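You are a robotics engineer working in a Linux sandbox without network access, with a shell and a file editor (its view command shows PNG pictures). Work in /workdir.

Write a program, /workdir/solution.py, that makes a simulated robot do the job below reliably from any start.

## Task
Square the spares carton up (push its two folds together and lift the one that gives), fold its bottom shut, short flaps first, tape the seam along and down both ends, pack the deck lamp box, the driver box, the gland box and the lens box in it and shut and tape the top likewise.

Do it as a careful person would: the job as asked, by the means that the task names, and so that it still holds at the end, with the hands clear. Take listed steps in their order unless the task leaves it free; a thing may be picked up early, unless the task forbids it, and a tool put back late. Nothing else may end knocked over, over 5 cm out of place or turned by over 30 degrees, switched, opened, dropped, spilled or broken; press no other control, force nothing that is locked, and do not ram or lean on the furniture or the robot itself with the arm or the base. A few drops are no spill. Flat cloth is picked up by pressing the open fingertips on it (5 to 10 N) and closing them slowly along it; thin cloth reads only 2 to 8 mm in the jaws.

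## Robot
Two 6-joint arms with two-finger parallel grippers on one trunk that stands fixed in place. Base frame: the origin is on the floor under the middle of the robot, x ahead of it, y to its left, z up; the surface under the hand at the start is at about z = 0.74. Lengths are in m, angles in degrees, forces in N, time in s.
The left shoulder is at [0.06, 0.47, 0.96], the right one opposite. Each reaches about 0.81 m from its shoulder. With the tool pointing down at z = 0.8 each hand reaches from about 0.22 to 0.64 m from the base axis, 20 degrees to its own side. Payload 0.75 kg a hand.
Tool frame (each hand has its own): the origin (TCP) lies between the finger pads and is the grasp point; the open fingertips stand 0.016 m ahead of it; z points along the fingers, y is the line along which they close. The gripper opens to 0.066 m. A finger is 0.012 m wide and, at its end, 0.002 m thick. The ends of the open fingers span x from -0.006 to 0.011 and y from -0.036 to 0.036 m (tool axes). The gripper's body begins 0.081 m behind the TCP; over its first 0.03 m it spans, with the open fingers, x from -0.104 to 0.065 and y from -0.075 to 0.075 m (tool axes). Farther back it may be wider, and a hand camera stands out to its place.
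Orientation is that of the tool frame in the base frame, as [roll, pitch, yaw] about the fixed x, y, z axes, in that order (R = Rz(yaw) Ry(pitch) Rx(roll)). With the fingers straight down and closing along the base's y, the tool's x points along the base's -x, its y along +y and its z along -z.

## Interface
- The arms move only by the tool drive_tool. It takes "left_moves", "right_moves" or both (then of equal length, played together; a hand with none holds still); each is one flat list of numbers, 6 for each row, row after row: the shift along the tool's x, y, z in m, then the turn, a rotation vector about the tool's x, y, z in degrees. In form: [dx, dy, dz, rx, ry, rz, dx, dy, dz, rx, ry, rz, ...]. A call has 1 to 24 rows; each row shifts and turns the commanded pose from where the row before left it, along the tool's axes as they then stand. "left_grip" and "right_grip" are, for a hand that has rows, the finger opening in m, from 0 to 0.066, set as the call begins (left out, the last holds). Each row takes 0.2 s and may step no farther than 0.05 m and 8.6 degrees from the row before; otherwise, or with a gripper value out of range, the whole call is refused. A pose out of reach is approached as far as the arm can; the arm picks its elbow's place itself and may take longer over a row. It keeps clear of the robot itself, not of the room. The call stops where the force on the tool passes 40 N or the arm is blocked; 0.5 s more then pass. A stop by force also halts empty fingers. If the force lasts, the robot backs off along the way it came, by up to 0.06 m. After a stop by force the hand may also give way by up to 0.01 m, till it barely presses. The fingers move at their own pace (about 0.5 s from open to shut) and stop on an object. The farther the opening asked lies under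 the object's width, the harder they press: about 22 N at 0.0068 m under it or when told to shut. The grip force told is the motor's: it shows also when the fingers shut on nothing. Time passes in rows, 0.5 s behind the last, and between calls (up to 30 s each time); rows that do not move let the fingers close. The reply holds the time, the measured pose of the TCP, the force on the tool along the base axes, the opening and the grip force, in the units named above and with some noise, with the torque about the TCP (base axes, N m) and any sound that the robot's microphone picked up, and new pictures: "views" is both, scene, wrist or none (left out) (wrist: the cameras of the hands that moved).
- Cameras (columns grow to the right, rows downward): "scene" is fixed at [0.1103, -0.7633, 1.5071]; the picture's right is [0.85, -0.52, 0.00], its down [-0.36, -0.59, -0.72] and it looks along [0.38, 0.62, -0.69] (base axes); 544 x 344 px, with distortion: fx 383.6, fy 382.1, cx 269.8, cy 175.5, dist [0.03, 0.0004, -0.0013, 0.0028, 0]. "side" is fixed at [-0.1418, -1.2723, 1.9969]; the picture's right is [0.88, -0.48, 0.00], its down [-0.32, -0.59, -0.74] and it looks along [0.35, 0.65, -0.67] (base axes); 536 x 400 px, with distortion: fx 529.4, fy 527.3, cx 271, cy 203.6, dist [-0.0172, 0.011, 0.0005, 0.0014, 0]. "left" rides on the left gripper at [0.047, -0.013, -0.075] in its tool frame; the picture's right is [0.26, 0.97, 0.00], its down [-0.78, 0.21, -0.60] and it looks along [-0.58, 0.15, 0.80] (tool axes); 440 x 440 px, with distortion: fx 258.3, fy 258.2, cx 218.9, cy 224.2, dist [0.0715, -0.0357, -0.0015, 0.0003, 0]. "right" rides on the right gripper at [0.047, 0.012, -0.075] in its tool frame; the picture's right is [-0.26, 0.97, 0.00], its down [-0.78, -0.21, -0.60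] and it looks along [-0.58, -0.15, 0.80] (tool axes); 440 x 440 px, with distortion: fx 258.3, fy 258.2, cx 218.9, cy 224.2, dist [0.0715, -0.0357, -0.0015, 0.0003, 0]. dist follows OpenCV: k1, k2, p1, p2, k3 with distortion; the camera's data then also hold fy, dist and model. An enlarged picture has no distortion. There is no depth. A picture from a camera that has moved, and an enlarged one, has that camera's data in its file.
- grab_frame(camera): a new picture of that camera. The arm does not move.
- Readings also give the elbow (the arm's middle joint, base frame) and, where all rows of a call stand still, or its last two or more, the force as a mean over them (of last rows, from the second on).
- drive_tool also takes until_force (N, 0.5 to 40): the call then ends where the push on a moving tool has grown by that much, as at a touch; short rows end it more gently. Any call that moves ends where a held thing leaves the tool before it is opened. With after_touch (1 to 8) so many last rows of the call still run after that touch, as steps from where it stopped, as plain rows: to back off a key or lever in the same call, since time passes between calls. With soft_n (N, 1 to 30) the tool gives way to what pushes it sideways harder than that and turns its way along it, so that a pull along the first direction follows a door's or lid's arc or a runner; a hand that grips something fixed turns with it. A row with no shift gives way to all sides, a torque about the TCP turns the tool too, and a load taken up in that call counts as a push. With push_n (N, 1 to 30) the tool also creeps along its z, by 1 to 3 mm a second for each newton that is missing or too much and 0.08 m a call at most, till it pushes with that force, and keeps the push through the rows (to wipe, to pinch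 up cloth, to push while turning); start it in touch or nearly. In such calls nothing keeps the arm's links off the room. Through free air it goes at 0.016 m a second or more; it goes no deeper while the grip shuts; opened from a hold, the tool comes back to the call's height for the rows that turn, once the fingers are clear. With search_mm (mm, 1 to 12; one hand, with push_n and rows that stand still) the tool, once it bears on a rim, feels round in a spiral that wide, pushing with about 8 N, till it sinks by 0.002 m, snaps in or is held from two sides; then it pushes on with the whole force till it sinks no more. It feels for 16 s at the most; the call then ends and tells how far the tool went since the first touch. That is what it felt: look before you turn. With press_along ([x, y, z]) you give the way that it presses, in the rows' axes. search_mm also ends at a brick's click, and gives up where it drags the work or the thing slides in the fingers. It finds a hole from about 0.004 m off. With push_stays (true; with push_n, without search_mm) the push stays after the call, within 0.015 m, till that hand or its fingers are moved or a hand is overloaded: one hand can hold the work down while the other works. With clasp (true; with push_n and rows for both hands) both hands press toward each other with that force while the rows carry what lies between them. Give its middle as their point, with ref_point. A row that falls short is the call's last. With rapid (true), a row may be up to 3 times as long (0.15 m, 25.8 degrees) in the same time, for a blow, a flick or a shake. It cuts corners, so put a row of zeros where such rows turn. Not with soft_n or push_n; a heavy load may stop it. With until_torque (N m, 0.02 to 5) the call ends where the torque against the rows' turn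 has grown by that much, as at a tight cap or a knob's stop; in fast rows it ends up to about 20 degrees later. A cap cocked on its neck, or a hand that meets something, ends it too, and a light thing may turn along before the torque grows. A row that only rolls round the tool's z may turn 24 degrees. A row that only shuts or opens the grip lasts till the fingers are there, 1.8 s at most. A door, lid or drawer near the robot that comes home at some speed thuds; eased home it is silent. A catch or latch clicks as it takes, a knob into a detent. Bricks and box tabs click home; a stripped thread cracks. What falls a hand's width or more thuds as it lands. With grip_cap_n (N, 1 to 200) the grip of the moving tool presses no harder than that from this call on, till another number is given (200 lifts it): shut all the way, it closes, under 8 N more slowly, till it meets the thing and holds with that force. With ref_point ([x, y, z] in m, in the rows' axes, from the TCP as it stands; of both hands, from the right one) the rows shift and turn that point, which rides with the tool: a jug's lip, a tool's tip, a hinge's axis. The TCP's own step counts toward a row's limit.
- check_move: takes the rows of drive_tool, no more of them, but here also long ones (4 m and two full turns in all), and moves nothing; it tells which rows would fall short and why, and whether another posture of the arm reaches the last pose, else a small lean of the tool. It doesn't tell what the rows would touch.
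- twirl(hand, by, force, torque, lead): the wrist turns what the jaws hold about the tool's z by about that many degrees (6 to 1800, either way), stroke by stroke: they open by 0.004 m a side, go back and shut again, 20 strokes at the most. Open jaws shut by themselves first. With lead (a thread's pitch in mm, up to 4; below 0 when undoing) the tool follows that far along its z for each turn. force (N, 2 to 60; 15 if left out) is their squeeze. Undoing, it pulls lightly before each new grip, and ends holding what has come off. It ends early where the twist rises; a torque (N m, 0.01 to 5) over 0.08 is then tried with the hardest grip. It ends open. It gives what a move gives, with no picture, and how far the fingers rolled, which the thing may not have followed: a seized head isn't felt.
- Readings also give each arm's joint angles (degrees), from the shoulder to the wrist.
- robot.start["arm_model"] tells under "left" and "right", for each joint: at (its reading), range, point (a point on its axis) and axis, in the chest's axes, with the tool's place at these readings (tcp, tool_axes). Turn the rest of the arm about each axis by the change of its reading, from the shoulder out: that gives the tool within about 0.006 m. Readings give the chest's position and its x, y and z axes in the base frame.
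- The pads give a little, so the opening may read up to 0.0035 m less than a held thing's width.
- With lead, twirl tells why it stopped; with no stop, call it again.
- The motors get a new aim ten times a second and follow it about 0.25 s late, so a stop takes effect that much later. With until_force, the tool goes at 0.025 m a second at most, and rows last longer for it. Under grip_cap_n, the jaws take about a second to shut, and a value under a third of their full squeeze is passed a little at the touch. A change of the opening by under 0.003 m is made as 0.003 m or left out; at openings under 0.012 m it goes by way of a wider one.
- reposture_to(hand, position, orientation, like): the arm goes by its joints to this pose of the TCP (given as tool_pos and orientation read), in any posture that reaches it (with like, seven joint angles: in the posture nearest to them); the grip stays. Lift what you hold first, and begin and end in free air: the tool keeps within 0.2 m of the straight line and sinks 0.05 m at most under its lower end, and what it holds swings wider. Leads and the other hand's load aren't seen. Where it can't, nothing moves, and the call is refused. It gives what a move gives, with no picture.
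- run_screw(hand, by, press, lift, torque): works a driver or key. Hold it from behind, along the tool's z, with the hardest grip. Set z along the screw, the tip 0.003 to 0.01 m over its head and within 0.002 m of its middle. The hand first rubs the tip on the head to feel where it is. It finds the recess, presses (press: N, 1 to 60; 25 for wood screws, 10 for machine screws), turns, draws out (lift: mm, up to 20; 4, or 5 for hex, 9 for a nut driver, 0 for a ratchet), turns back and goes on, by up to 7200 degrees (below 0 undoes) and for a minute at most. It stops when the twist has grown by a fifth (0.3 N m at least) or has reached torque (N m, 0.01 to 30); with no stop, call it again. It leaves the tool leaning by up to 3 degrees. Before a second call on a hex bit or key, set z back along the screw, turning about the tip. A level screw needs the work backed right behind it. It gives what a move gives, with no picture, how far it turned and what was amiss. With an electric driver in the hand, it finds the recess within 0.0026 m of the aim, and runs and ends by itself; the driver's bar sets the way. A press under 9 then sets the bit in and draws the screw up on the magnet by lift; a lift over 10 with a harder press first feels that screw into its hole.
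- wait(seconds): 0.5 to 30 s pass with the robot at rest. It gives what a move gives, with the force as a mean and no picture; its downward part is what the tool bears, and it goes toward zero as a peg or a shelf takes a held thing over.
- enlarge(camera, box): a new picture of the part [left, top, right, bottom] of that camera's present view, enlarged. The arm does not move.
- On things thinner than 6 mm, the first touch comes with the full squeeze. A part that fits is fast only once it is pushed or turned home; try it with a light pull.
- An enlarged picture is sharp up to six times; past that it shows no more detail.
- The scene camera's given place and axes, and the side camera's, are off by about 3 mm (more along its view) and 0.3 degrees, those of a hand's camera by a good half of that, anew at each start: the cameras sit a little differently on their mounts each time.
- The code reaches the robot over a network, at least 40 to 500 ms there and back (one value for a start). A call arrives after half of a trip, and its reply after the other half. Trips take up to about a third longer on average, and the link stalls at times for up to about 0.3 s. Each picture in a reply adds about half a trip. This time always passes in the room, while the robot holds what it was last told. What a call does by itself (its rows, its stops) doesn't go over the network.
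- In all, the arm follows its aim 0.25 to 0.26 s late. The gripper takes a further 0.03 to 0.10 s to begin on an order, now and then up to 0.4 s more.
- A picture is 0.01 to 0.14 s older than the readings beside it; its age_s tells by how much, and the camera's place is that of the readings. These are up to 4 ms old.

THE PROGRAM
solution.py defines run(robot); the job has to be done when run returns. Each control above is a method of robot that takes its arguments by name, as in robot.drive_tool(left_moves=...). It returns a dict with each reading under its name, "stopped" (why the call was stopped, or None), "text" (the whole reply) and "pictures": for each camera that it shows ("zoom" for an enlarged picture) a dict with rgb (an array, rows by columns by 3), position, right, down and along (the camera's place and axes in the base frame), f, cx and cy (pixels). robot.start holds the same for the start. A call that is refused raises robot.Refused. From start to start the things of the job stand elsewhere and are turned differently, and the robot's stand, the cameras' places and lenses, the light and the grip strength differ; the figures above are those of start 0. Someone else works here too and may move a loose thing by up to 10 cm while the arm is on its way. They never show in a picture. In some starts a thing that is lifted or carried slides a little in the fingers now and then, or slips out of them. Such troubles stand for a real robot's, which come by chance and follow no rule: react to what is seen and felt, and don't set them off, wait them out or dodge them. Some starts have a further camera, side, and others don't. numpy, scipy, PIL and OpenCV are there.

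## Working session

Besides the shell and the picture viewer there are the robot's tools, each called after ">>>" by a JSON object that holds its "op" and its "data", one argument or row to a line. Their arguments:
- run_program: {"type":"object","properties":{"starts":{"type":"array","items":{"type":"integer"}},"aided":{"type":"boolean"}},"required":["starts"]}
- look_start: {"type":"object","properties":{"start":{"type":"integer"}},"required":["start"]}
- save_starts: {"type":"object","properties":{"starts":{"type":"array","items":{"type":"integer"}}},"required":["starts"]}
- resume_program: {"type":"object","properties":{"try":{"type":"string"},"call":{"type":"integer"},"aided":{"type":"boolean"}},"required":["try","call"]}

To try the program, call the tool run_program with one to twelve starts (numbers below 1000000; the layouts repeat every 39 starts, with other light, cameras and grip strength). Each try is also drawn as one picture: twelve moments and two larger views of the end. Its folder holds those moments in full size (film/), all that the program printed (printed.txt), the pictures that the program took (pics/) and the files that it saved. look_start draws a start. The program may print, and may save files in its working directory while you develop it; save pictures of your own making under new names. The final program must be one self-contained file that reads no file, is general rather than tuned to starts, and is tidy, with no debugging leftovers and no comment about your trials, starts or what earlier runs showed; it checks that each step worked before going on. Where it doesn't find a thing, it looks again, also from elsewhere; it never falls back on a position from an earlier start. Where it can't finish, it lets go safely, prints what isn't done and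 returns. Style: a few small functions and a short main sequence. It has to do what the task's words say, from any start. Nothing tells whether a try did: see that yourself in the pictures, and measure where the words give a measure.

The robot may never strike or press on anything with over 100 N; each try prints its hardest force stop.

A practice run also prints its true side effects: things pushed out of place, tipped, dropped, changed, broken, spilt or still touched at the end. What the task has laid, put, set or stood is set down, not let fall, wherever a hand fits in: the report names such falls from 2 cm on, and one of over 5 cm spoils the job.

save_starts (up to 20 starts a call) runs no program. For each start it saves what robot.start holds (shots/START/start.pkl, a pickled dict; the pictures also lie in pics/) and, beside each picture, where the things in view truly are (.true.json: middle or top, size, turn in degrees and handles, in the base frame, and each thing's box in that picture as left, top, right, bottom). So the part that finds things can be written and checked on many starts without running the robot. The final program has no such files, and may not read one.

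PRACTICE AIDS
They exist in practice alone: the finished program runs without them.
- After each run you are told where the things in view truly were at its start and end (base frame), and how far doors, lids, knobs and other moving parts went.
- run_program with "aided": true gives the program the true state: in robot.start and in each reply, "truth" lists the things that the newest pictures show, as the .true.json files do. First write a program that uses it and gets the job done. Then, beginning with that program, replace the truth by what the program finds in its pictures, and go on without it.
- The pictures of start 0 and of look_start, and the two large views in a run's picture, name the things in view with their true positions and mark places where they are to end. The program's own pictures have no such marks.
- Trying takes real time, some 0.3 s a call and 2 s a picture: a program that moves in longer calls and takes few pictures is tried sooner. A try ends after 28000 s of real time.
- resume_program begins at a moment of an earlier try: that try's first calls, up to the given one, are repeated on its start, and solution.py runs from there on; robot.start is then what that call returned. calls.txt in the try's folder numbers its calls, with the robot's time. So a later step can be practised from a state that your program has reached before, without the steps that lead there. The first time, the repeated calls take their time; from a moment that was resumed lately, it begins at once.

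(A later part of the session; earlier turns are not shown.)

```bash
cd /workdir/dev; cat sight.py things.py
```

```text
# ------------------------------------------------------------------- sight

SPANS = (40, 28, 18, 12, 8, 5, 4)
# The open fingers as the right camera sees them, at unit distance, and their usual colour (logarithms).
FINGERS = ([(0.325, -0.315, 1), (0.95, -0.285, 1), (0.95, 0.92, 1), (0.33, -0.205, 1)],
           [(-0.335, -0.15, 1), (-0.29, -0.07, 1), (-0.505, 0.95, 1), (-0.95, 0.95, 1), (-0.95, 0.19, 1)])
FINGER_COLOUR = vec(0.045, 0, -0.04)


class View:
    """A hand camera's picture, and how far off that camera may be from where it is said to be.
    The colours are balanced by the cast that the grey fingers had in this and in all earlier pictures."""

    def __init__(self, picture, hand, q, casts):
        self.eye = vec(*picture["position"])
        self.axes = np.column_stack([picture[key] for key in ("right", "down", "along")])
        self.lens = np.array([[picture["f"], 0, picture["cx"]],
                              [0, picture.get("fy", picture["f"]), picture["cy"]], [0, 0, 1]])
        self.dist = vec(*picture.get("dist", [0] * 5))
        self.hand, self.q, self.read = hand, q, (self.eye, self.axes)
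        self.doubt, self.off = np.repeat((0.4, 0.003), 3), np.zeros(6)
        self.rgb = cv2.GaussianBlur(picture["rgb"].astype(np.float32), (0, 0), 0.8) + 2
        fingers = np.any([self.covered(self.eye + np.multiply(corners, (MIRROR[hand], 1, 1)) @ self.axes.T) for corners in FINGERS], 0)
        casts.append(np.median(np.log(self.rgb[fingers] / self.rgb[fingers, 1:2]), 0))
        self.rgb *= np.exp(FINGER_COLOUR - np.median(casts, 0))
        red, green, blue = np.log(self.rgb).transpose(2, 0, 1)
        self.tint, self.hue = red - blue, red - 2 * green + blue
        self.hide(fingers)

    def correct(self, errors):
        eye, self.axes = corrected(self.hand, self.q, errors, self.read)
        self.eye, self.off = eye + self.axes @ errors[9:], np.zeros(6)

    def camera(self, off=None):
        off = self.off if off is None else off
        return self.eye + off[3:], spin(off[:3]) @ self.axes

    def pixels(self, points):
        eye, axes = self.camera()
        local = (points - eye) @ axes
        x, y = np.moveaxis(local[..., :2] / np.maximum(local[..., 2:], 1e-3), -1, 0)
        k1, k2, p1, p2, _ = self.dist
        r2 = np.minimum(x * x + y * y, 1.8)
        gain = 1 + k1 * r2 + k2 * r2 * r2
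        return (self.lens[0, 2] + self.lens[0, 0] * (x * gain + 2 * p1 * x * y + p2 * (r2 + 2 * x * x)),
                self.lens[1, 2] + self.lens[1, 1] * (y * gain + 2 * p2 * x * y + p1 * (r2 + 2 * y * y)))

    def sample(self, image, points):
        """The image's values where the points appear; NaN outside it."""
        columns, rows = self.pixels(points)
        return ndimage.map_coordinates(image, [rows, columns], order=1, cval=np.nan)

    def covered(self, corners):
        """The pixels that a convex thing covers."""
        hull = cv2.convexHull(np.column_stack(self.pixels(corners.reshape(-1, 3))).astype(np.int32))
        return cv2.fillConvexPoly(np.zeros(self.rgb.shape[:2], np.uint8), hull, 1) > 0

    def hide(self, pixels):
        self.rgb[pixels], self.tint[pixels], self.hue[pixels] = 2, 0, 0

    def card(self):
        """1 on card or tape, 0 on other things, NaN on the dark robot."""
        return self.unless_robot(np.clip((self.tint - 0.35) / 0.2, 0, 1) * (np.abs(self.hue + 0.1) < 0.3))

    def unless_robot(self, image):
        light, grey = self.rgb.max(2), np.hypot(self.tint, self.hue)
        robot = (light < 45) & (grey < 0.6) | (light < 85) & (grey < 0.25)
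        return np.where(ndimage.binary_dilation(ndimage.binary_opening(robot, iterations=3), iterations=2), np.nan, image)

    def colour(self, tint, hue, least):
        """1 where the picture has more than the least share of this colour."""
        share = (self.tint * tint + self.hue * hue - 1.5 * np.abs(self.tint * hue - self.hue * tint)) / (tint ** 2 + hue ** 2)
        return np.clip((share - least) / 0.15, 0, 1) * (self.rgb.max(2) > 35)

    def thing(self, near, browner=0.5):
        """1 on what is unlike the table around the place, unless it is just somewhat browner, as card is."""
        ring = vec(*near[:2], TABLE) + [radius * heading(az) for radius in (0.07, 0.1, 0.13) for az in range(0, 360, 10)]
        layers = (self.tint, self.hue, np.log(self.rgb.max(2)))
        table = np.array([self.sample(layer, ring) for layer in layers]).T
        table = table[(np.abs(table[:, :2] - (0.3, -0.1)) < 0.17).all(1)]
        if len(table) < 6:
            return np.zeros_like(self.tint)
        tint, hue, light = (layer - level for layer, level in zip(layers, np.median(table, 0)))
        unlike = np.max([tint / browner, -tint / 0.16, np.abs(hue) / 0.22, light / 0.35], 0)
        return self.unless_robot(np.clip(2 * unlike - 1.5, 0, 1))


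def panel(corner, one, other):
    return np.array([corner, corner + one, corner + one + other, corner + other])


def block(middle, axes, size):
    """The six faces of a cuboid."""
    e = (axes * size).T
    return np.array([panel(middle - e.sum(0) / 2 + far * e[i], e[i - 1], e[i - 2])
                     for i in range(3) for far in (0, 1)])


def drum(middle, axes, radius, length):
    """A cylinder about the third axis."""
    return np.concatenate([block(middle, axes @ spin(Z * angle), (2 * radius, 0.398 * radius, length))
                           for angle in np.arange(0, 180, 22.5)])


def hits(panels, eye, rays):
    """For each ray the multiple of it at which it first meets a panel; infinite if it meets none."""
    one, other = panels[:, 1] - panels[:, 0], panels[:, 3] - panels[:, 0]
    inverse = np.linalg.inv(np.stack([one, other, np.cross(one, other)], -1))
    start, along = np.einsum("fij,fj->fi", inverse, eye - panels[:, 0]), np.einsum("fij,nj->nfi", inverse, rays)
    far = -start[:, 2] / np.where(along[..., 2] == 0, 1e-12, along[..., 2])
    at = start[:, :2] + far[..., None] * along[..., :2]
    return np.where((far > 0) & (np.abs(at - 0.5) <= 0.5).all(-1), far, np.inf).min(1)


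def edge_points(panels, count=14):
    edges = np.roll(panels, -1, 1) - panels
    points = panels[:, :, None] + edges[:, :, None] * ((np.arange(count) + 0.5) / count)[:, None]
    return points.reshape(-1, 3), np.repeat(edges.reshape(-1, 3), count, 0)


def match_outline(view, image, panels, span):
    """Where the thing's outline lies in the image, searched within span pixels of the model's."""
    eye, axes = view.camera()
    points, edges = edge_points(panels)
    rays, across = points - eye, np.cross(points - eye, edges)
    length = np.linalg.norm(across, axis=1) / np.linalg.norm(rays, axis=1)
    across /= (length * view.lens[0, 0] + 1e-12)[:, None]
    ahead, behind = (np.isfinite(hits(panels, eye, rays + k * across)) for k in (1, -1))
    index = np.flatnonzero((ahead != behind) & (points[:, 0] > BODY_EDGE[0] + 0.01))
    across = across[index] * np.where(behind[index], 1, -1)[:, None]
    steps = np.arange(-span - 4, span + 5)
    values = view.sample(image, points[index, None] + across[:, None] * steps[:, None])
    windows = np.lib.stride_tricks.sliding_window_view(values, 9, axis=1)
    contrast = np.nan_to_num(windows @ vec(1, 1, 1, 1, 0, -1, -1, -1, -1) / 4)
    best = np.argmax(contrast - 0.3 * np.abs(steps[4:-4]) / span, 1)
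    rows = np.arange(len(index))
    found, in_sight = contrast[rows, best] > 0.55, np.isfinite(windows[:, span]).all(1)
    offset = np.nan_to_num(steps[4 + best] + windows[rows, best, 2:7].sum(1) - 2.5)
    normals = np.cross(rays[index] + across * offset[:, None], edges[index])
    normals /= np.linalg.norm(normals, axis=1, keepdims=True)
    weight = length[index] / np.linalg.norm(rays[index], axis=1)
    good = found & in_sight & (np.abs(offset) < 2.2)
    return index[found], normals[found] @ axes, np.sqrt(weight[found]), weight[good].sum(), weight[in_sight].sum()


def fit(views, images, model, guess, spread, spans=SPANS):
    """Model values, refined with the cameras, whose outline fits the images; and the share of it that does."""
    count, doubts = len(guess), np.concatenate([spread] + [view.doubt for view in views])
    x = np.concatenate([np.zeros(count)] + [view.off / view.doubt for view in views])
    for span in spans:
        panels = model(guess + x[:count] * spread)
        matches = [match_outline(view, image, panels, span) for view, image in zip(views, images)]

        def misfit(x):
            points, parts = edge_points(model(guess + x[:count] * spread))[0], [x]
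            for view, off, (index, normals, weight, _, _) in zip(views, (x * doubts)[count:].reshape(-1, 6), matches):
                eye, axes = view.camera(off)
                local = (points[index] - eye) @ axes
                error = view.lens[0, 0] * (local * normals).sum(1) / np.linalg.norm(local, axis=1)
                parts.append(0.8 * weight * error / (1 + (4 * error / span) ** 2) ** 0.25)
            return np.concatenate(parts)

        x = least_squares(misfit, x, method="lm", max_nfev=5 * (len(x) + 1), diff_step=None).x
        for view, off in zip(views, (x * doubts)[count:].reshape(-1, 6)):
            view.off = off
    good, in_sight = np.sum([match[3:] for match in matches], 0)
    return guess + x[:count] * spread, good / (in_sight + 0.2)


# ------------------------------------------------------------------ things

LYING, BOTTOM_UP, ON_SIDE, UPRIGHT = range(4)
MIDDLE_HEIGHT = (0.077, 0.127, 0.077, 0.053)
BOXES = {"lens box": vec(0.088, 0.044, 0.026), "deck lamp box": vec(0.052, 0.052, 0.042),
         "gland box": vec(0.066, 0.05, 0.032), "driver box": vec(0.075, 0.046, 0.03)}
GUN_HEIGHT, ROLLER, GUN_GRASP = TABLE + 0.029, vec(0.1415, -0.05, 0), tips(vec(-0.042, -0.018, -0.023), aim(0, 95, 180))
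END = {"left": 1, "right": -1}
PARKING_Y = 0.285


class Places:
    """Where the work is done: x, y and the carton's heading; farther out where the table's edge is."""

    def __init__(self, edge):
        out = max(edge - 0.18, 0) / 2
        self.squaring, self.bottom_up, self.on_side, self.upright, self.packing = out * X + (
            (0.33, -0.03, 90), (0.335, -0.05, 90), (0.355, -0.06, 95), (0.335, -0.04, 95), (0.335, 0.035, 100))
        self.taping = vec(0.315, -0.125, 112) + out * vec(1, 0.3, 160)
        self.parking = np.arange(max(edge + 0.045, 0.285), 0.605, 0.002)


class Carton:
    """Where the carton is, and how many quarter turns it has made about its long side."""

    def __init__(self, stance, x, y, az, shear=0.0, *flaps):
        self.stance, self.place, self.az, self.shear, self.flaps = stance, vec(x, y, az), az, shear, flaps or (0, 0, 0, 0)
        self.along, self.across = heading(az), heading(az - 90)
        self.rim = MIDDLE_HEIGHT[stance] + 0.05

    def at(self, along, across, height):
        return vec(*self.place[:2], TABLE + height) + along * self.along + across * self.across

    def near(self, place, tolerance):
        return norm((self.place - place) / tolerance) < 1

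    def folded(self, short, long):
        return Carton(self.stance, *self.place, 0, short, short, long, long)

    def model(self):
        axes = np.column_stack([self.along, self.across, Z * cos(self.shear) + self.along * sin(self.shear)])
        if self.stance in (LYING, ON_SIDE):
            width = 0.254 if self.stance == LYING else 0.179
            return block(self.at(0, width / 2 - 0.127, 0) + 0.0775 * axes[:, 2], axes, (0.229, width, 0.155))
        hinges = [(end * 0.113 * self.along, 0.074 * self.across) for end in (1, -1)]
        hinges += [(end * 0.077 * self.across, 0.112 * self.along) for end in (1, -1)]
        flaps = [panel(self.at(0, 0, self.rim) + out - half, 2 * half, FLAP * (Z * cos(angle) - unit(out) * sin(angle)))
                 for (out, half), angle in zip(hinges, self.flaps)]
        return np.concatenate([block(self.at(0, 0, self.rim / 2 + 0.001), axes, (0.229, 0.155, self.rim + 0.002)), flaps])

    def toward(self, place, share):
        return Carton(self.stance, *(self.place + share * (vec(*place) - self.place)))


def gun_model(middle, axes):
    roll = drum(middle + axes @ vec(0.034, 0.0095, 0), axes, 0.053, 0.05)
    handle = block(middle + axes @ vec(-0.089, -0.018, 0), axes, (0.129, 0.022, 0.034))
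    tape = panel(middle + axes @ vec(0.074, 0.044, -0.024), axes @ vec(0.072, -0.082, 0), axes @ vec(0, 0, 0.048))
    return np.concatenate([roll, handle, [tape]])
```

```bash
cd /workdir/dev; cat steps.py
```

```text
# ------------------------------------------------------------------- steps

def for_both(path_of):
    return {hand: path_of(hand) for hand in HANDS}


def part(paths, start, end=None):
    return {hand: path[start:end] for hand, path in paths.items()}


def hover(grasp):
    return moved(grasp, 0.03 * Z - 0.08 * grasp[1][:, 2])


def close_in(rig, hand, place, spot, grasp_at, lift):
    """Put the open fingers round a thing, after a look from just above; gives the grasp."""
    grasp = grasp_at(place)
    for _ in range(3):
        rig.travel(**{hand: [hover(grasp), up(grasp, 0.05), grasp, up(grasp, lift)]})
        open_fingers(rig, hand)
        aimed, place = grasp, spot(rig.look(hand), place)
        grasp = None if place is None else grasp_at(place)
        if grasp is None:
            break
        if steps_between(aimed, grasp, 0.02, 15) == 1:
            rig.move(**{hand: [up(grasp, 0.05), grasp]}, step=0.025)
            rig.settle(**{hand: grasp})
            return grasp
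    raise Failed("a thing is no longer where it was seen")


def drag_flat(rig, flat, place):
    """Press on the flat carton and slide it to the place; to turn it too, both hands have to reach it."""
    def path(hand, along, across):
        count = int(max(norm((flat.place - place) / (0.04, 0.04, 7)), 1)) + 2
        return [tips(c.at(along, across, 0.01), aim(c.az - 90 + 62 * MIRROR[hand], 74))
                for c in (flat.toward(place, share) for share in np.linspace(0, 1, count))]

    options = [{hand: path(hand, along, across) for hand, along in points.items()} for points in (
        {"left": 0.05, "right": -0.17}, {"right": -0.06}) for across in (0, 0.04, -0.04, 0.08)]
    paths = next((paths for paths in options if all(within_reach(hand, [up(path[0], 0.1), *path])
                                                    for hand, path in paths.items())), options[4])
    if "left" not in paths:
        rig.go_home("left")
    rig.travel(**{hand: [up(path[0], 0.1), *path] for hand, path in paths.items()})
    rig.move(**{hand: up(path[0], 0.03) for hand, path in paths.items()})
    rig.bear(**paths)
    rig.shift(**dict.fromkeys(paths, 0.1 * Z))


def fold_hook(flat, angle, ahead, down, lean=28):
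    """Right fingertip at the flat carton's free fold, once that is lifted by the angle."""
    across = np.clip(0.318 - flat.at(-0.262, 0, 0)[0], -0.02, 0.035)
    point = flat.at(ahead - 0.112 - 0.15 * cos(angle), across, 0.15 * sin(angle) + 0.002 - down)
    axes = spin(-flat.along * lean) @ aim(flat.az, 88, -45)
    return tips(point + 0.033 * axes[:, 1] * np.sign(axes[:, 1] @ flat.along) + 0.006 * axes[:, 0], axes)


def square_up(rig, flat):
    """The left hand backs one fold; the right pushes the other toward it, lifts it and bends it past square."""
    def backing(el, back=0.0, height=0.0):
        return tips(flat.at(0.111 + back, 0, height), aim(flat.az + 180, el))

    opened = 90 + flat.shear
    low = {"left": backing(72, 0.024), "right": fold_hook(flat, opened, -0.021, 0.002)}
    rig.travel(left=[up(low["left"], 0.1), low["left"]],
               right=[up(low["right"], 0.1), low["right"], fold_hook(flat, 90, 0, 0, 12), fold_hook(flat, 135, 0, 0, 12)])
    rig.move(**for_both(lambda hand: up(low[hand], 0.03)))
    rig.bear(**for_both(lambda hand: [low[hand]]))
    left, right = (rig.at(hand)[0][2] - low[hand][0][2] + 0.001 for hand in HANDS)

    def hooks(*rows):
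        return [up(fold_hook(flat, max(angle, opened), *row), right) for angle, *row in rows]

    rig.move(left=up(low["left"], left), right=up(low["right"], right))
    rig.move(left=backing(72, 0, left), step=0.01, right=hooks(
        (0, 0, 0.002), *[(angle, ahead, 0.002) for angle, ahead in (
            (0, 0.018), (7, 0.018), (15, 0.015), (20, 0.013), (30, 0.01), (40, 0.008), (50, 0.007))]))
    rig.move(left=[backing(el, 0, left + 0.001 * i) for i, el in enumerate((62, 54, 48, 45), 1)], step=0.01,
             right=hooks((60, 0.006, 0.002, 24), (70, 0.005, 0.005, 18), (80, 0.004, 0.01, 12), (88, 0.002, 0.016, 12)))
    rig.move(left=[moved(rig.goal("left"), out * flat.along + rise * Z) for out, rise in ((0.03, 0.01), (0.13, 0.15))])
    rig.move(right=hooks(*[(angle, 0.002, 0.016, 12) for angle in (100, 110, 120, 130, 135)]), step=0.01, rest=15)
    rig.move(right=hooks(*[(angle, 0, 0.008, 12) for angle in (125, 115, 105, 95)],
                         (85, 0, -0.01, 12), (80, 0, -0.06, 12)), step=0.01)


# For each stance, across and upward: where the hands clasp, and how far the carton reaches from its middle.
CLASP_POINT = ((0, 0.09), (0, 0.128), (-0.02, 0.09), (0, 0.085))
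EXTENT = (((-0.127, 0.127), (-0.077, 0.077)), ((-0.077, 0.077), (-0.127, 0.053)),
          ((-0.127, 0.053), (-0.077, 0.077)), ((-0.077, 0.077), (-0.053, 0.053)))


def tumble(rig, carton, place, turn=90):
    """Clasp the end walls, lift the carton, roll it forward by the turn and set it down at the place."""
    offset = vec(*CLASP_POINT[carton.stance]) - (0, MIDDLE_HEIGHT[carton.stance])
    corners = list(itertools.product(*EXTENT[carton.stance]))
    lift, slope, twist = (0.025, 12, 55) if turn else (0, 52, 0)

    def pose(hand, share, gap, lift=0.0, steeper=0):
        c, angle = carton.toward(place, share), turn * share
        roll = np.array([[cos(angle), sin(angle)], [-sin(angle), cos(angle)]])
        across, height = roll @ offset - (0, min(roll[1] @ corner for corner in corners))
        axes = (aim(c.az + 180, slope) if hand == "left"
                else spin(c.along * (angle - twist)) @ aim(c.az if turn else min(c.az, 105), slope + steeper))
        return tips(c.at(END[hand] * gap / 2, across, height + lift), axes)

    paths = for_both(lambda hand: [
        pose(hand, 0, 0.4, 0.12, 13), pose(hand, 0, 0.29), pose(hand, 0, 0.24), pose(hand, 0, 0.211),
        *[pose(hand, share, 0.211, lift) for share in np.linspace(0, 1, 7)],
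        pose(hand, 1, 0.211), pose(hand, 1, 0.29), pose(hand, 1, 0.4, 0.12, 13)])
    rig.travel(**paths)
    rig.move(**part(paths, 1, 3), grips={"left": 0, "right": OPEN})
    rig.move(**part(paths, 3, 4), step=0.007)
    rig.move(**part(paths, 4, 11), step=0.02, turn=5)
    rig.move(**part(paths, 11, 13), step=0.01)
    rig.move(**part(paths, 13))


def slide(rig, carton, place):
    """Pinch both upright short flaps and slide the carton to the place."""
    def pinch(hand, share):
        c = carton.toward(place, share)
        return tips(c.at(END[hand] * 0.121, 0, c.rim + 0.044), spin(-c.across * END[hand] * 12) @ aim(c.az - 90, 90))

    paths = for_both(lambda hand: [up(pinch(hand, 0), 0.07), *[pinch(hand, share) for share in np.linspace(0, 1, 5)],
                                   up(pinch(hand, 1), 0.07)])
    rig.travel(**paths)
    rig.move(**part(paths, 1, 2), grips=for_both(lambda hand: OPEN), step=0.02)
    rig.grip(left=0, right=0)
    rig.move(**part(paths, 2, 6), step=0.015, turn=4)
    rig.grip(left=OPEN, right=OPEN)
    rig.move(**part(paths, 6))


def on_flap(hinge, inward, angle, radius, off):
    """A point off the outside of a flap that is folded inward by the angle."""
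    return hinge + radius * (Z * cos(angle) + inward * sin(angle)) + off * (Z * sin(angle) - inward * cos(angle))


def fold_short_flaps(rig, carton):
    """Bend both short flaps well past flat, so that they stay down when they spring back."""
    def pose(hand, angle, el, radius=0.042, off=0.005):
        inward = -END[hand] * carton.along
        return tips(on_flap(carton.at(END[hand] * 0.112, 0, carton.rim - 0.004), inward, angle, radius, off),
                    aim(azimuth(inward), el, 55))

    paths = for_both(lambda hand: [up(pose(hand, 0, 50, 0.055, 0.035), 0.06), *[pose(hand, *row) for row in (
        (0, 50, 0.055, 0.03), (0, 50, 0.055), (25, 50, 0.052), (50, 55, 0.048), (75, 62, 0.045), (100, 68), (120, 72),
        (136, 76), (149, 82), (110, 72), (85, 72), (80, 72, 0.042, 0.125))]])
    rig.travel(**paths)
    rig.move(**part(paths, 1, 2), grips=for_both(lambda hand: 0))
    rig.move(**part(paths, 2, 10), step=0.01, turn=4)
    rig.call("wait", seconds=5)
    rig.move(**part(paths, 10, 12), step=0.012, turn=4)
    rig.move(**part(paths, 12))


def fold_long_flaps(rig, carton):
    """Fold both long flaps flat; they spring back half way."""
    def pose(hand, angle, off=0.007):
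        hinge = carton.at(0, END[hand] * 0.076, carton.rim)
        return tips(on_flap(hinge, -END[hand] * carton.across, angle, 0.047 if hand == "left" else 0.053, off),
                    aim(carton.az + 160, 45, 90) if hand == "left" else aim(carton.az - 20, 55, 90))

    def path(hand):
        first = max(carton.flaps[2 + HANDS.index(hand)] - 12, 0)
        return [up(pose(hand, first, 0.037), 0.07 * cos(first)), pose(hand, first, 0.028),
                *[pose(hand, angle) for angle in np.linspace(first, 94, 9)],
                pose(hand, 70), pose(hand, 45), up(pose(hand, 30, 0.027), 0.06)]

    paths = for_both(path)
    rig.travel(**paths)
    rig.move(**part(paths, 1, 2), grips=for_both(lambda hand: 0))
    rig.push_along(**part(paths, 1, 11))
    rig.call("wait", seconds=8)
    rig.move(**part(paths, 11, 13), step=0.012)
    rig.move(**part(paths, 13))


# ---------------------------------------------------------------- tape gun

GUN_MIDDLE, GUN_MASS, GUN_SQUEEZE, GUN_SAG = vec(0.02, 0, 0), 0.43, 24, 0.012
WALL, LEG = 0.126, 0.046


class Roller:
    """The roller of the held tape gun. Its rows give its place along the seam, its height over the top,
    and how the handle leans ahead and aside."""

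    def __init__(self, rig, carton, grasp):
        self.rig, self.carton, self.grasp, self.row = rig, carton, grasp, vec(-0.17, 0.035, -40, 0)

    def pose(self, row):
        c, (along, height, lean, aside) = self.carton, row
        axes = spin(c.along * aside) @ spin(-c.across * lean) @ np.column_stack([-Z, -c.along, -c.across])
        point = c.at(along, GUN_SAG * max(sin(lean), 0), c.rim + 0.002 + height)
        return point + axes @ (self.grasp[0] - ROLLER), axes @ self.grasp[1]

    def path(self, *rows):
        return [self.pose(row) for a, b in zip((self.row, *rows), rows)
                for row in np.linspace(a, b, int(abs(b[2] - a[2]) / 8) + 2)[1:]]

    def go(self, *rows, step=0.008):
        """Follow the rows; tells whether tape was heard to come off the roll."""
        self.rig.heard = ""
        self.rig.move(right=self.path(*rows), step=step, turn=4.5)
        self.row = vec(*rows[-1])
        return "rip" in self.rig.heard

    def nudge(self, along=0.0, height=0.0):
        return self.go(self.row + (along, height, 0, 0))

    def point(self):
        (point, axes), (at, turn) = self.rig.at("right"), self.grasp
        return point + axes @ turn.T @ (ROLLER - at)

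    def place(self):
        """Where the roller is by the readings: along the seam, and over the top."""
        way = self.point() - self.carton.at(0, 0, self.carton.rim + 0.002)
        return way @ self.carton.along, way[2]

    def centre(self):
        """Tilt the gun till the left camera shows the roller in line with the seam."""
        for _ in range(4):
            self.go(self.row)
            off, (at, turn) = off_seam(self.rig.look("left"), self.carton, self.point()), self.grasp
            if abs(off) < 0.005:
                return
            self.grasp = at, spin(-Y * np.degrees(off / (ROLLER - at)[0])) @ turn
        raise Failed("the roller couldn't be lined up with the seam")


def on_gun(place):
    return vec(*place[:2], GUN_HEIGHT) + spin(Z * place[2]) @ GUN_GRASP[0], spin(Z * place[2]) @ GUN_GRASP[1]


def lifted(grasp):
    """High over the grasp, and no farther out than the arm reaches there."""
    out = (grasp[0] - SHOULDER["right"]) * (1, 1, 0)
    return moved(grasp, 0.3 * Z - unit(out) * max(norm(out) - 0.43, 0))


def take_gun(rig, place, homes):
    """Pick the gun up by its handle; it is to go back to where it was first taken from."""
    grasp = close_in(rig, "right", place, spot_gun, on_gun, 0.15)
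    homes.append(grasp)
    rig.grip(right=0, squeeze=GUN_SQUEEZE)
    if not 0.019 < rig.width("right") < 0.027:
        raise Failed("the fingers missed the tape gun's handle")
    arm = rig.arms["right"]
    arm.load, arm.taken_from = (GUN_MASS, GUN_GRASP[1].T @ (GUN_MIDDLE - GUN_GRASP[0])), homes[0]
    rig.move(right=up(grasp, 0.15), step=0.015)
    rig.move(right=lifted(grasp), step=0.025)


def laying_way(nose, az, length, roll, on_edge):
    """Poses that put a hanging gun down, nose first: on a side if it stood on edge, else turned over."""
    rows = (((25, 25), (38, 38), (52, 52), (65, 65)) if on_edge
            else ((18, 50), (30, 50), (42, 50), (52, 50), (66, 35), (78, 15), (90, 0)))
    way = [(nose + length * (Z * cos(angle) - heading(az) * sin(angle)) + 0.027 * sin(angle) * Z,
            spin(heading(az - 90) * lean) @ aim(az + 180, 90, roll)) for angle, lean in rows]
    return [up(way[0], 0.06), *way]


def fetching_way(middle, axes, home):
    """Poses that grasp a fallen gun by its handle's end, lift it till it hangs, and lay it down at home."""
    ahead, on_edge = azimuth(axes[:, 0]), abs(axes[2, 2]) < 0.7
    nose = vec(*home[0][:2], TABLE) + 0.195 * home[1] @ GUN_GRASP[1][0]
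    for aside, el, back, turn, roll, twist in itertools.product(
            (0, 20, -20), (90, 108, 70, 55), (0.03, 0.005), (0, 30), (0, 180), (90, -90) if on_edge else [0]):
        point = middle - back * axes[:, 0] - 0.015 * Z
        grasp = tips(vec(*point[:2], max(point[2], TABLE + 0.006)), spin(heading(ahead) * aside) @ aim(ahead, el, roll))
        way = [up(grasp, 0.12), grasp, up(grasp, 0.1), (vec(*lifted(grasp)[0][:2], TABLE + 0.33), aim(ahead, 90, roll)),
               *laying_way(nose, azimuth(nose - home[0]) + turn, 0.242 + back, roll + twist, on_edge)]
        if within_reach("right", way):
            return way
    raise Failed("the fallen tape gun is out of reach")


def fetch_gun(rig, home):
    way = fetching_way(*find_handle(rig), home)
    rig.travel(right=way)
    rig.move(right=way[1], step=0.02)
    rig.settle(right=way[1])
    rig.grip(right=0, squeeze=GUN_SQUEEZE)
    for poses, share in ((way[2:3], 0.5), (way[3:6], 1), (way[6:], 0.5)):
        if not 0.018 < rig.width("right") < 0.042:
            raise Failed("the tape gun's handle isn't in the fingers")
        rig.arms["right"].load = (share * GUN_MASS, vec(0, 0, 0))
        with suppress(Failed):
            rig.move(right=poses, step=0.015, turn=5)
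    rig.release("right")
    rig.move(right=moved(way[-1], 0.05 * Z - 0.06 * way[-1][1][:, 2]), step=0.02)


def carrying(azimuth, pitch=10):
    """Joint angles that hold the right hand high, its jaws pointing upward by the pitch."""
    return vec(azimuth, -25, 125, 0, -10 - pitch, 0)


def right_the_gun(rig, carton):
    """Point the jaws upward till the drooping gun has sunk square to them, and bring it to the carton."""
    roller, pitch = Roller(rig, carton, GUN_GRASP), 58
    for _ in range(3):
        rig.swing("right", carrying(0, pitch))
        rig.call("wait", seconds=1.5)
        rig.reposture("right", *roller.path(roller.row, (-WALL, -LEG, -65, 6), (0, 0, 0, 0), (WALL, 0, 78, 15)))
        roller.grasp = see_held_gun(rig, carton)
        droop = np.degrees(np.arcsin(roller.grasp[1][0, 2]))
        if droop < 4:
            return roller
        pitch = min(pitch + droop + 5, 88)
    raise Failed("the tape gun sits askew in the hand")


def return_gun(rig):
    """Lay the gun back, a little short of its place: it droops, and slides ahead as it settles."""
    pose = rig.arms["right"].taken_from
    pose = moved(pose, -0.008 * pose[1] @ GUN_GRASP[1][0])
    rig.swing("right", carrying(rig.arms["right"].q[0] - 10))
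    rig.swing("right", carrying(0))
    rig.reposture("right", lifted(pose), up(pose, 0.16), pose)
    rig.move(right=up(pose, 0.16), step=0.03)
    with suppress(Failed):
        rig.move(right=up(pose, 0.002), step=0.01)
        rig.arms["right"].load = NO_LOAD
        rig.move(right=pose)
    rig.release("right")
    rig.move(right=up(pose, 0.15))


def hold_flaps(rig, carton):
    """Press both long flaps flat with the open left fingers, either side of the gap between them."""
    across = FLAP / 2 * (sin(carton.flaps[3]) - sin(carton.flaps[2]))
    path = [tips(carton.at(0.01, share * across, carton.rim + height), aim(carton.az + 180, 45))
            for share, height in ((1, 0.1), (1, 0.065), (1, 0.035), (0, -0.03))]
    rig.travel(left=path)
    rig.move(left=path[1], grips={"left": OPEN})
    rig.settle(left=path[1])
    rig.move(left=path[2:], step=0.008)
    if not 0.026 < rig.at("left")[0][2] - path[-1][0][2] < 0.046:
        raise Failed("the flaps don't lie flat")


def hold_aside(rig, carton):
    """Move the left hand's hold off the seam, out of the roller's way."""
    def pose(along, across, height):
        return tips(carton.at(along, across, carton.rim + height), aim(carton.az + 118, 38))

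    rig.move(left=[up(rig.goal("left"), 0.07), pose(0.07, 0.07, 0.04), pose(0.04, 0.058, 0.02)], grips={"left": 0})
    rig.move(left=pose(0.04, 0.058, -0.03), step=0.01)


def tape_first_end(roller):
    """Push the roller against the near end till the tape takes, roll it up the wall and onto the top."""
    lean = -62 if roller.carton.stance == UPRIGHT else -70
    roller.go((-WALL - 0.02, -LEG, lean, 6), step=0.02)
    stuck = any(roller.nudge(push) for push in (0.019, *[0.003] * 9))
    along, onto = roller.row[0] + 0.003, np.clip(roller.place()[0] + WALL, 0, 0.012) - 0.102
    if not (roller.go((along, -LEG, lean, 6), (along + 0.001, -0.025, -70, 6), (along + 0.002, 0, -70, 6),
                      (-0.112, 0.022, -65, 0), (-0.11, 0.022, 0, 0), (onto, 0.02, 0, 0)) or stuck):
        raise Failed("the tape didn't take")


def tape_along(roller, to):
    """Bear down on the roller and run it along the seam; should it sink, it has dropped off the edge."""
    for _ in range(8):
        along, height = roller.row[0], roller.place()[1]
        missing = 0.013 - (height - roller.row[1])
        if height < -0.016:
            roller.go((along, 0.02, 0, 0), (along + 0.012, 0.02, 0, 0))
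        elif missing > 0.002:
            roller.nudge(height=-min(missing, 0.013))
        else:
            roller.go((to, roller.row[1], 0, 0))
            return
    raise Failed("the roller didn't meet the top")


def tape_second_end(rig, roller):
    """Push the roller against the far end: the gun turns in the jaws, so that it runs down the wall. Then cut."""
    shut = rig.width("right")
    roller.go((0.1, 0.011, 10, 0), (0.108, 0.011, 65, 0), (0.13, 0.005, 78, 8), (0.136, -0.013, 78, 15), (0.106, -0.013, 78, 15))
    while roller.row[0] > 0.07 and rig.width("right") < shut + 0.0034:
        roller.nudge(-0.006)
    roller.grasp, roller.row = (roller.grasp[0], spin(Z * 15) @ roller.grasp[1]), vec(WALL + 0.01, -LEG, 60, 15)
    roller.go((0.16, -0.035, 55, 5), (0.2, -0.035, 35, -5), (0.25, -0.03, 15, -5), (0.19, 0.03, 5, 0), step=0.012)


def lay_tape(rig, carton):
    roller = right_the_gun(rig, carton)
    hold_flaps(rig, carton)
    roller.centre()
    tape_first_end(roller)
    roller.centre()
    tape_along(roller, -0.05)
    hold_aside(rig, carton)
    tape_along(roller, 0.03)
    tape_along(roller, 0.098)
    tape_second_end(rig, roller)
    return_gun(rig)
    rig.shift(left=0.1 * Z + 0.06 * carton.along)
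    return True


# ------------------------------------------------------------------- boxes

PACKING_EL, FLOOR, EASY_SPOT = 65, 0.008, vec(0.42, 0.15)
# In the carton: where each box comes down, where it is slid to, and its place across.
PACKING = {"lens box": (0.028, 0.028, 0.022), "deck lamp box": (-0.028, 0.026, 0.036),
           "gland box": (0.026, 0.026, -0.031), "driver box": (-0.031, -0.031, 0.026)}


def box_grasp(name, place, els=(90, 80, 70, 60, 50), ahead=0.0, height=0.012):
    """The best grasp across the box that the left arm reaches, if any."""
    options = []
    for el, turn in itertools.product(els, range(0, 360, 90 if name == "deck lamp box" else 180)):
        az = place[2] + turn
        grasp = tips(vec(*place[:2], TABLE + height) + ahead * heading(az), aim(az, el))
        if within_reach("left", [hover(grasp), up(grasp, 0.05), grasp]):
            options.append((abs(wrap(az - azimuth(grasp[0] - SHOULDER["left"]))) / 20 - el, grasp))
    return min(options, key=lambda o: o[0])[1] if options else None


def packing_grasp(name, place):
    return box_grasp(name, place, [PACKING_EL], 0.036 - abs(PACKING[name][2]), BOXES[name][2] - 0.011)


def surely_reached(grasp_at, name, place):
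    """Whether the box can be grasped, even if a closer look shows it a little elsewhere."""
    out = azimuth(place - SHOULDER["left"])
    return all(grasp_at(name, place + 0.018 * heading(out + turn)) is not None for turn in (0, 90, 180, 270))


def take_box(rig, name, place, grasp_at, lift):
    grasp = close_in(rig, "left", place, partial(spot_box, name), partial(grasp_at, name), lift)
    rig.grip(left=0)
    if not -0.005 < rig.width("left") - BOXES[name][1] < 0.004:
        raise Failed(f"the fingers missed the {name}")
    rig.arms["left"].taken_from = grasp
    rig.move(left=up(grasp, lift))
    return grasp


def set_box_down(rig, pose):
    rig.travel(left=[up(pose, 0.08), pose])
    rig.move(left=[up(pose, 0.015), up(pose, 0.001)], step=0.015)
    rig.release("left")
    rig.move(left=up(pose, 0.1))


def drag_box(rig, name, place):
    """Press on a box that the left hand can't get round, and slide it toward a spot where it can."""
    way = vec(*(EASY_SPOT - place[:2]), 0)
    start = vec(*place[:2], TABLE + BOXES[name][2]) - 0.005 * unit(way)
    points = [start + share * way * min(1, 0.14 / norm(way)) for share in (0, 0.5, 1)]
    for el, hand, inward in itertools.product((70, 60, 50, 44, 38), HANDS, (False, True)):
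        path = [tips(point, aim(190 if inward else azimuth(point - SHOULDER[hand]), el)) for point in points]
        path = [up(path[0], 0.08), up(path[0], 0.012), *[up(pose, -0.009) for pose in path], up(path[-1], 0.09)]
        if within_reach(hand, path):
            rig.travel(**{hand: path})
            rig.move(**{hand: path[1:5]}, step=0.012, grips={hand: 0.018})
            rig.move(**{hand: path[5]})
            return rig.go_home("right")
    raise Failed(f"the {name} is out of reach")


def park(rig, name, boxes, places):
    """Stand the box out of the carton's way, by the left arm; gives its new place."""
    if not surely_reached(box_grasp, name, boxes[name]):
        return drag_box(rig, name, boxes[name])
    grasp = take_box(rig, name, boxes[name], box_grasp, 0.08)
    x = max(places.parking, key=lambda x: min([0.08] + [norm((x, PARKING_Y) - place[:2])
                                                        for other, place in boxes.items() if other != name]))
    el = np.degrees(np.arcsin(min(-grasp[1][2, 2], 1)))
    set_box_down(rig, tips(vec(x, PARKING_Y, TABLE + 0.012), aim(-90, el)))
    return vec(x, PARKING_Y, 90)


def pack(rig, name, place, carton):
    """Set the box down in the carton, clear of where the short flaps will be bent in."""
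    first, last, across = PACKING[name]
    side, height = np.sign(across), max(FLOOR + BOXES[name][2] - 0.011, 0.028)

    def pose(along, lift):
        return tips(carton.at(along, side * 0.036, height + lift), aim(carton.az - 90 * side, PACKING_EL))

    way = [pose(first, 0.19), pose(first, 0.02), pose(first, 0.003), pose(last, 0.002)]
    take_box(rig, name, place, packing_grasp, 0.2)
    rig.travel(left=way)
    rig.move(left=way[1], step=0.025)
    rig.move(left=way[2:], step=0.01)
    rig.release("left", BOXES[name][1] + 0.008)
    rig.move(left=pose(last, 0.18), step=0.025)
    return True
```

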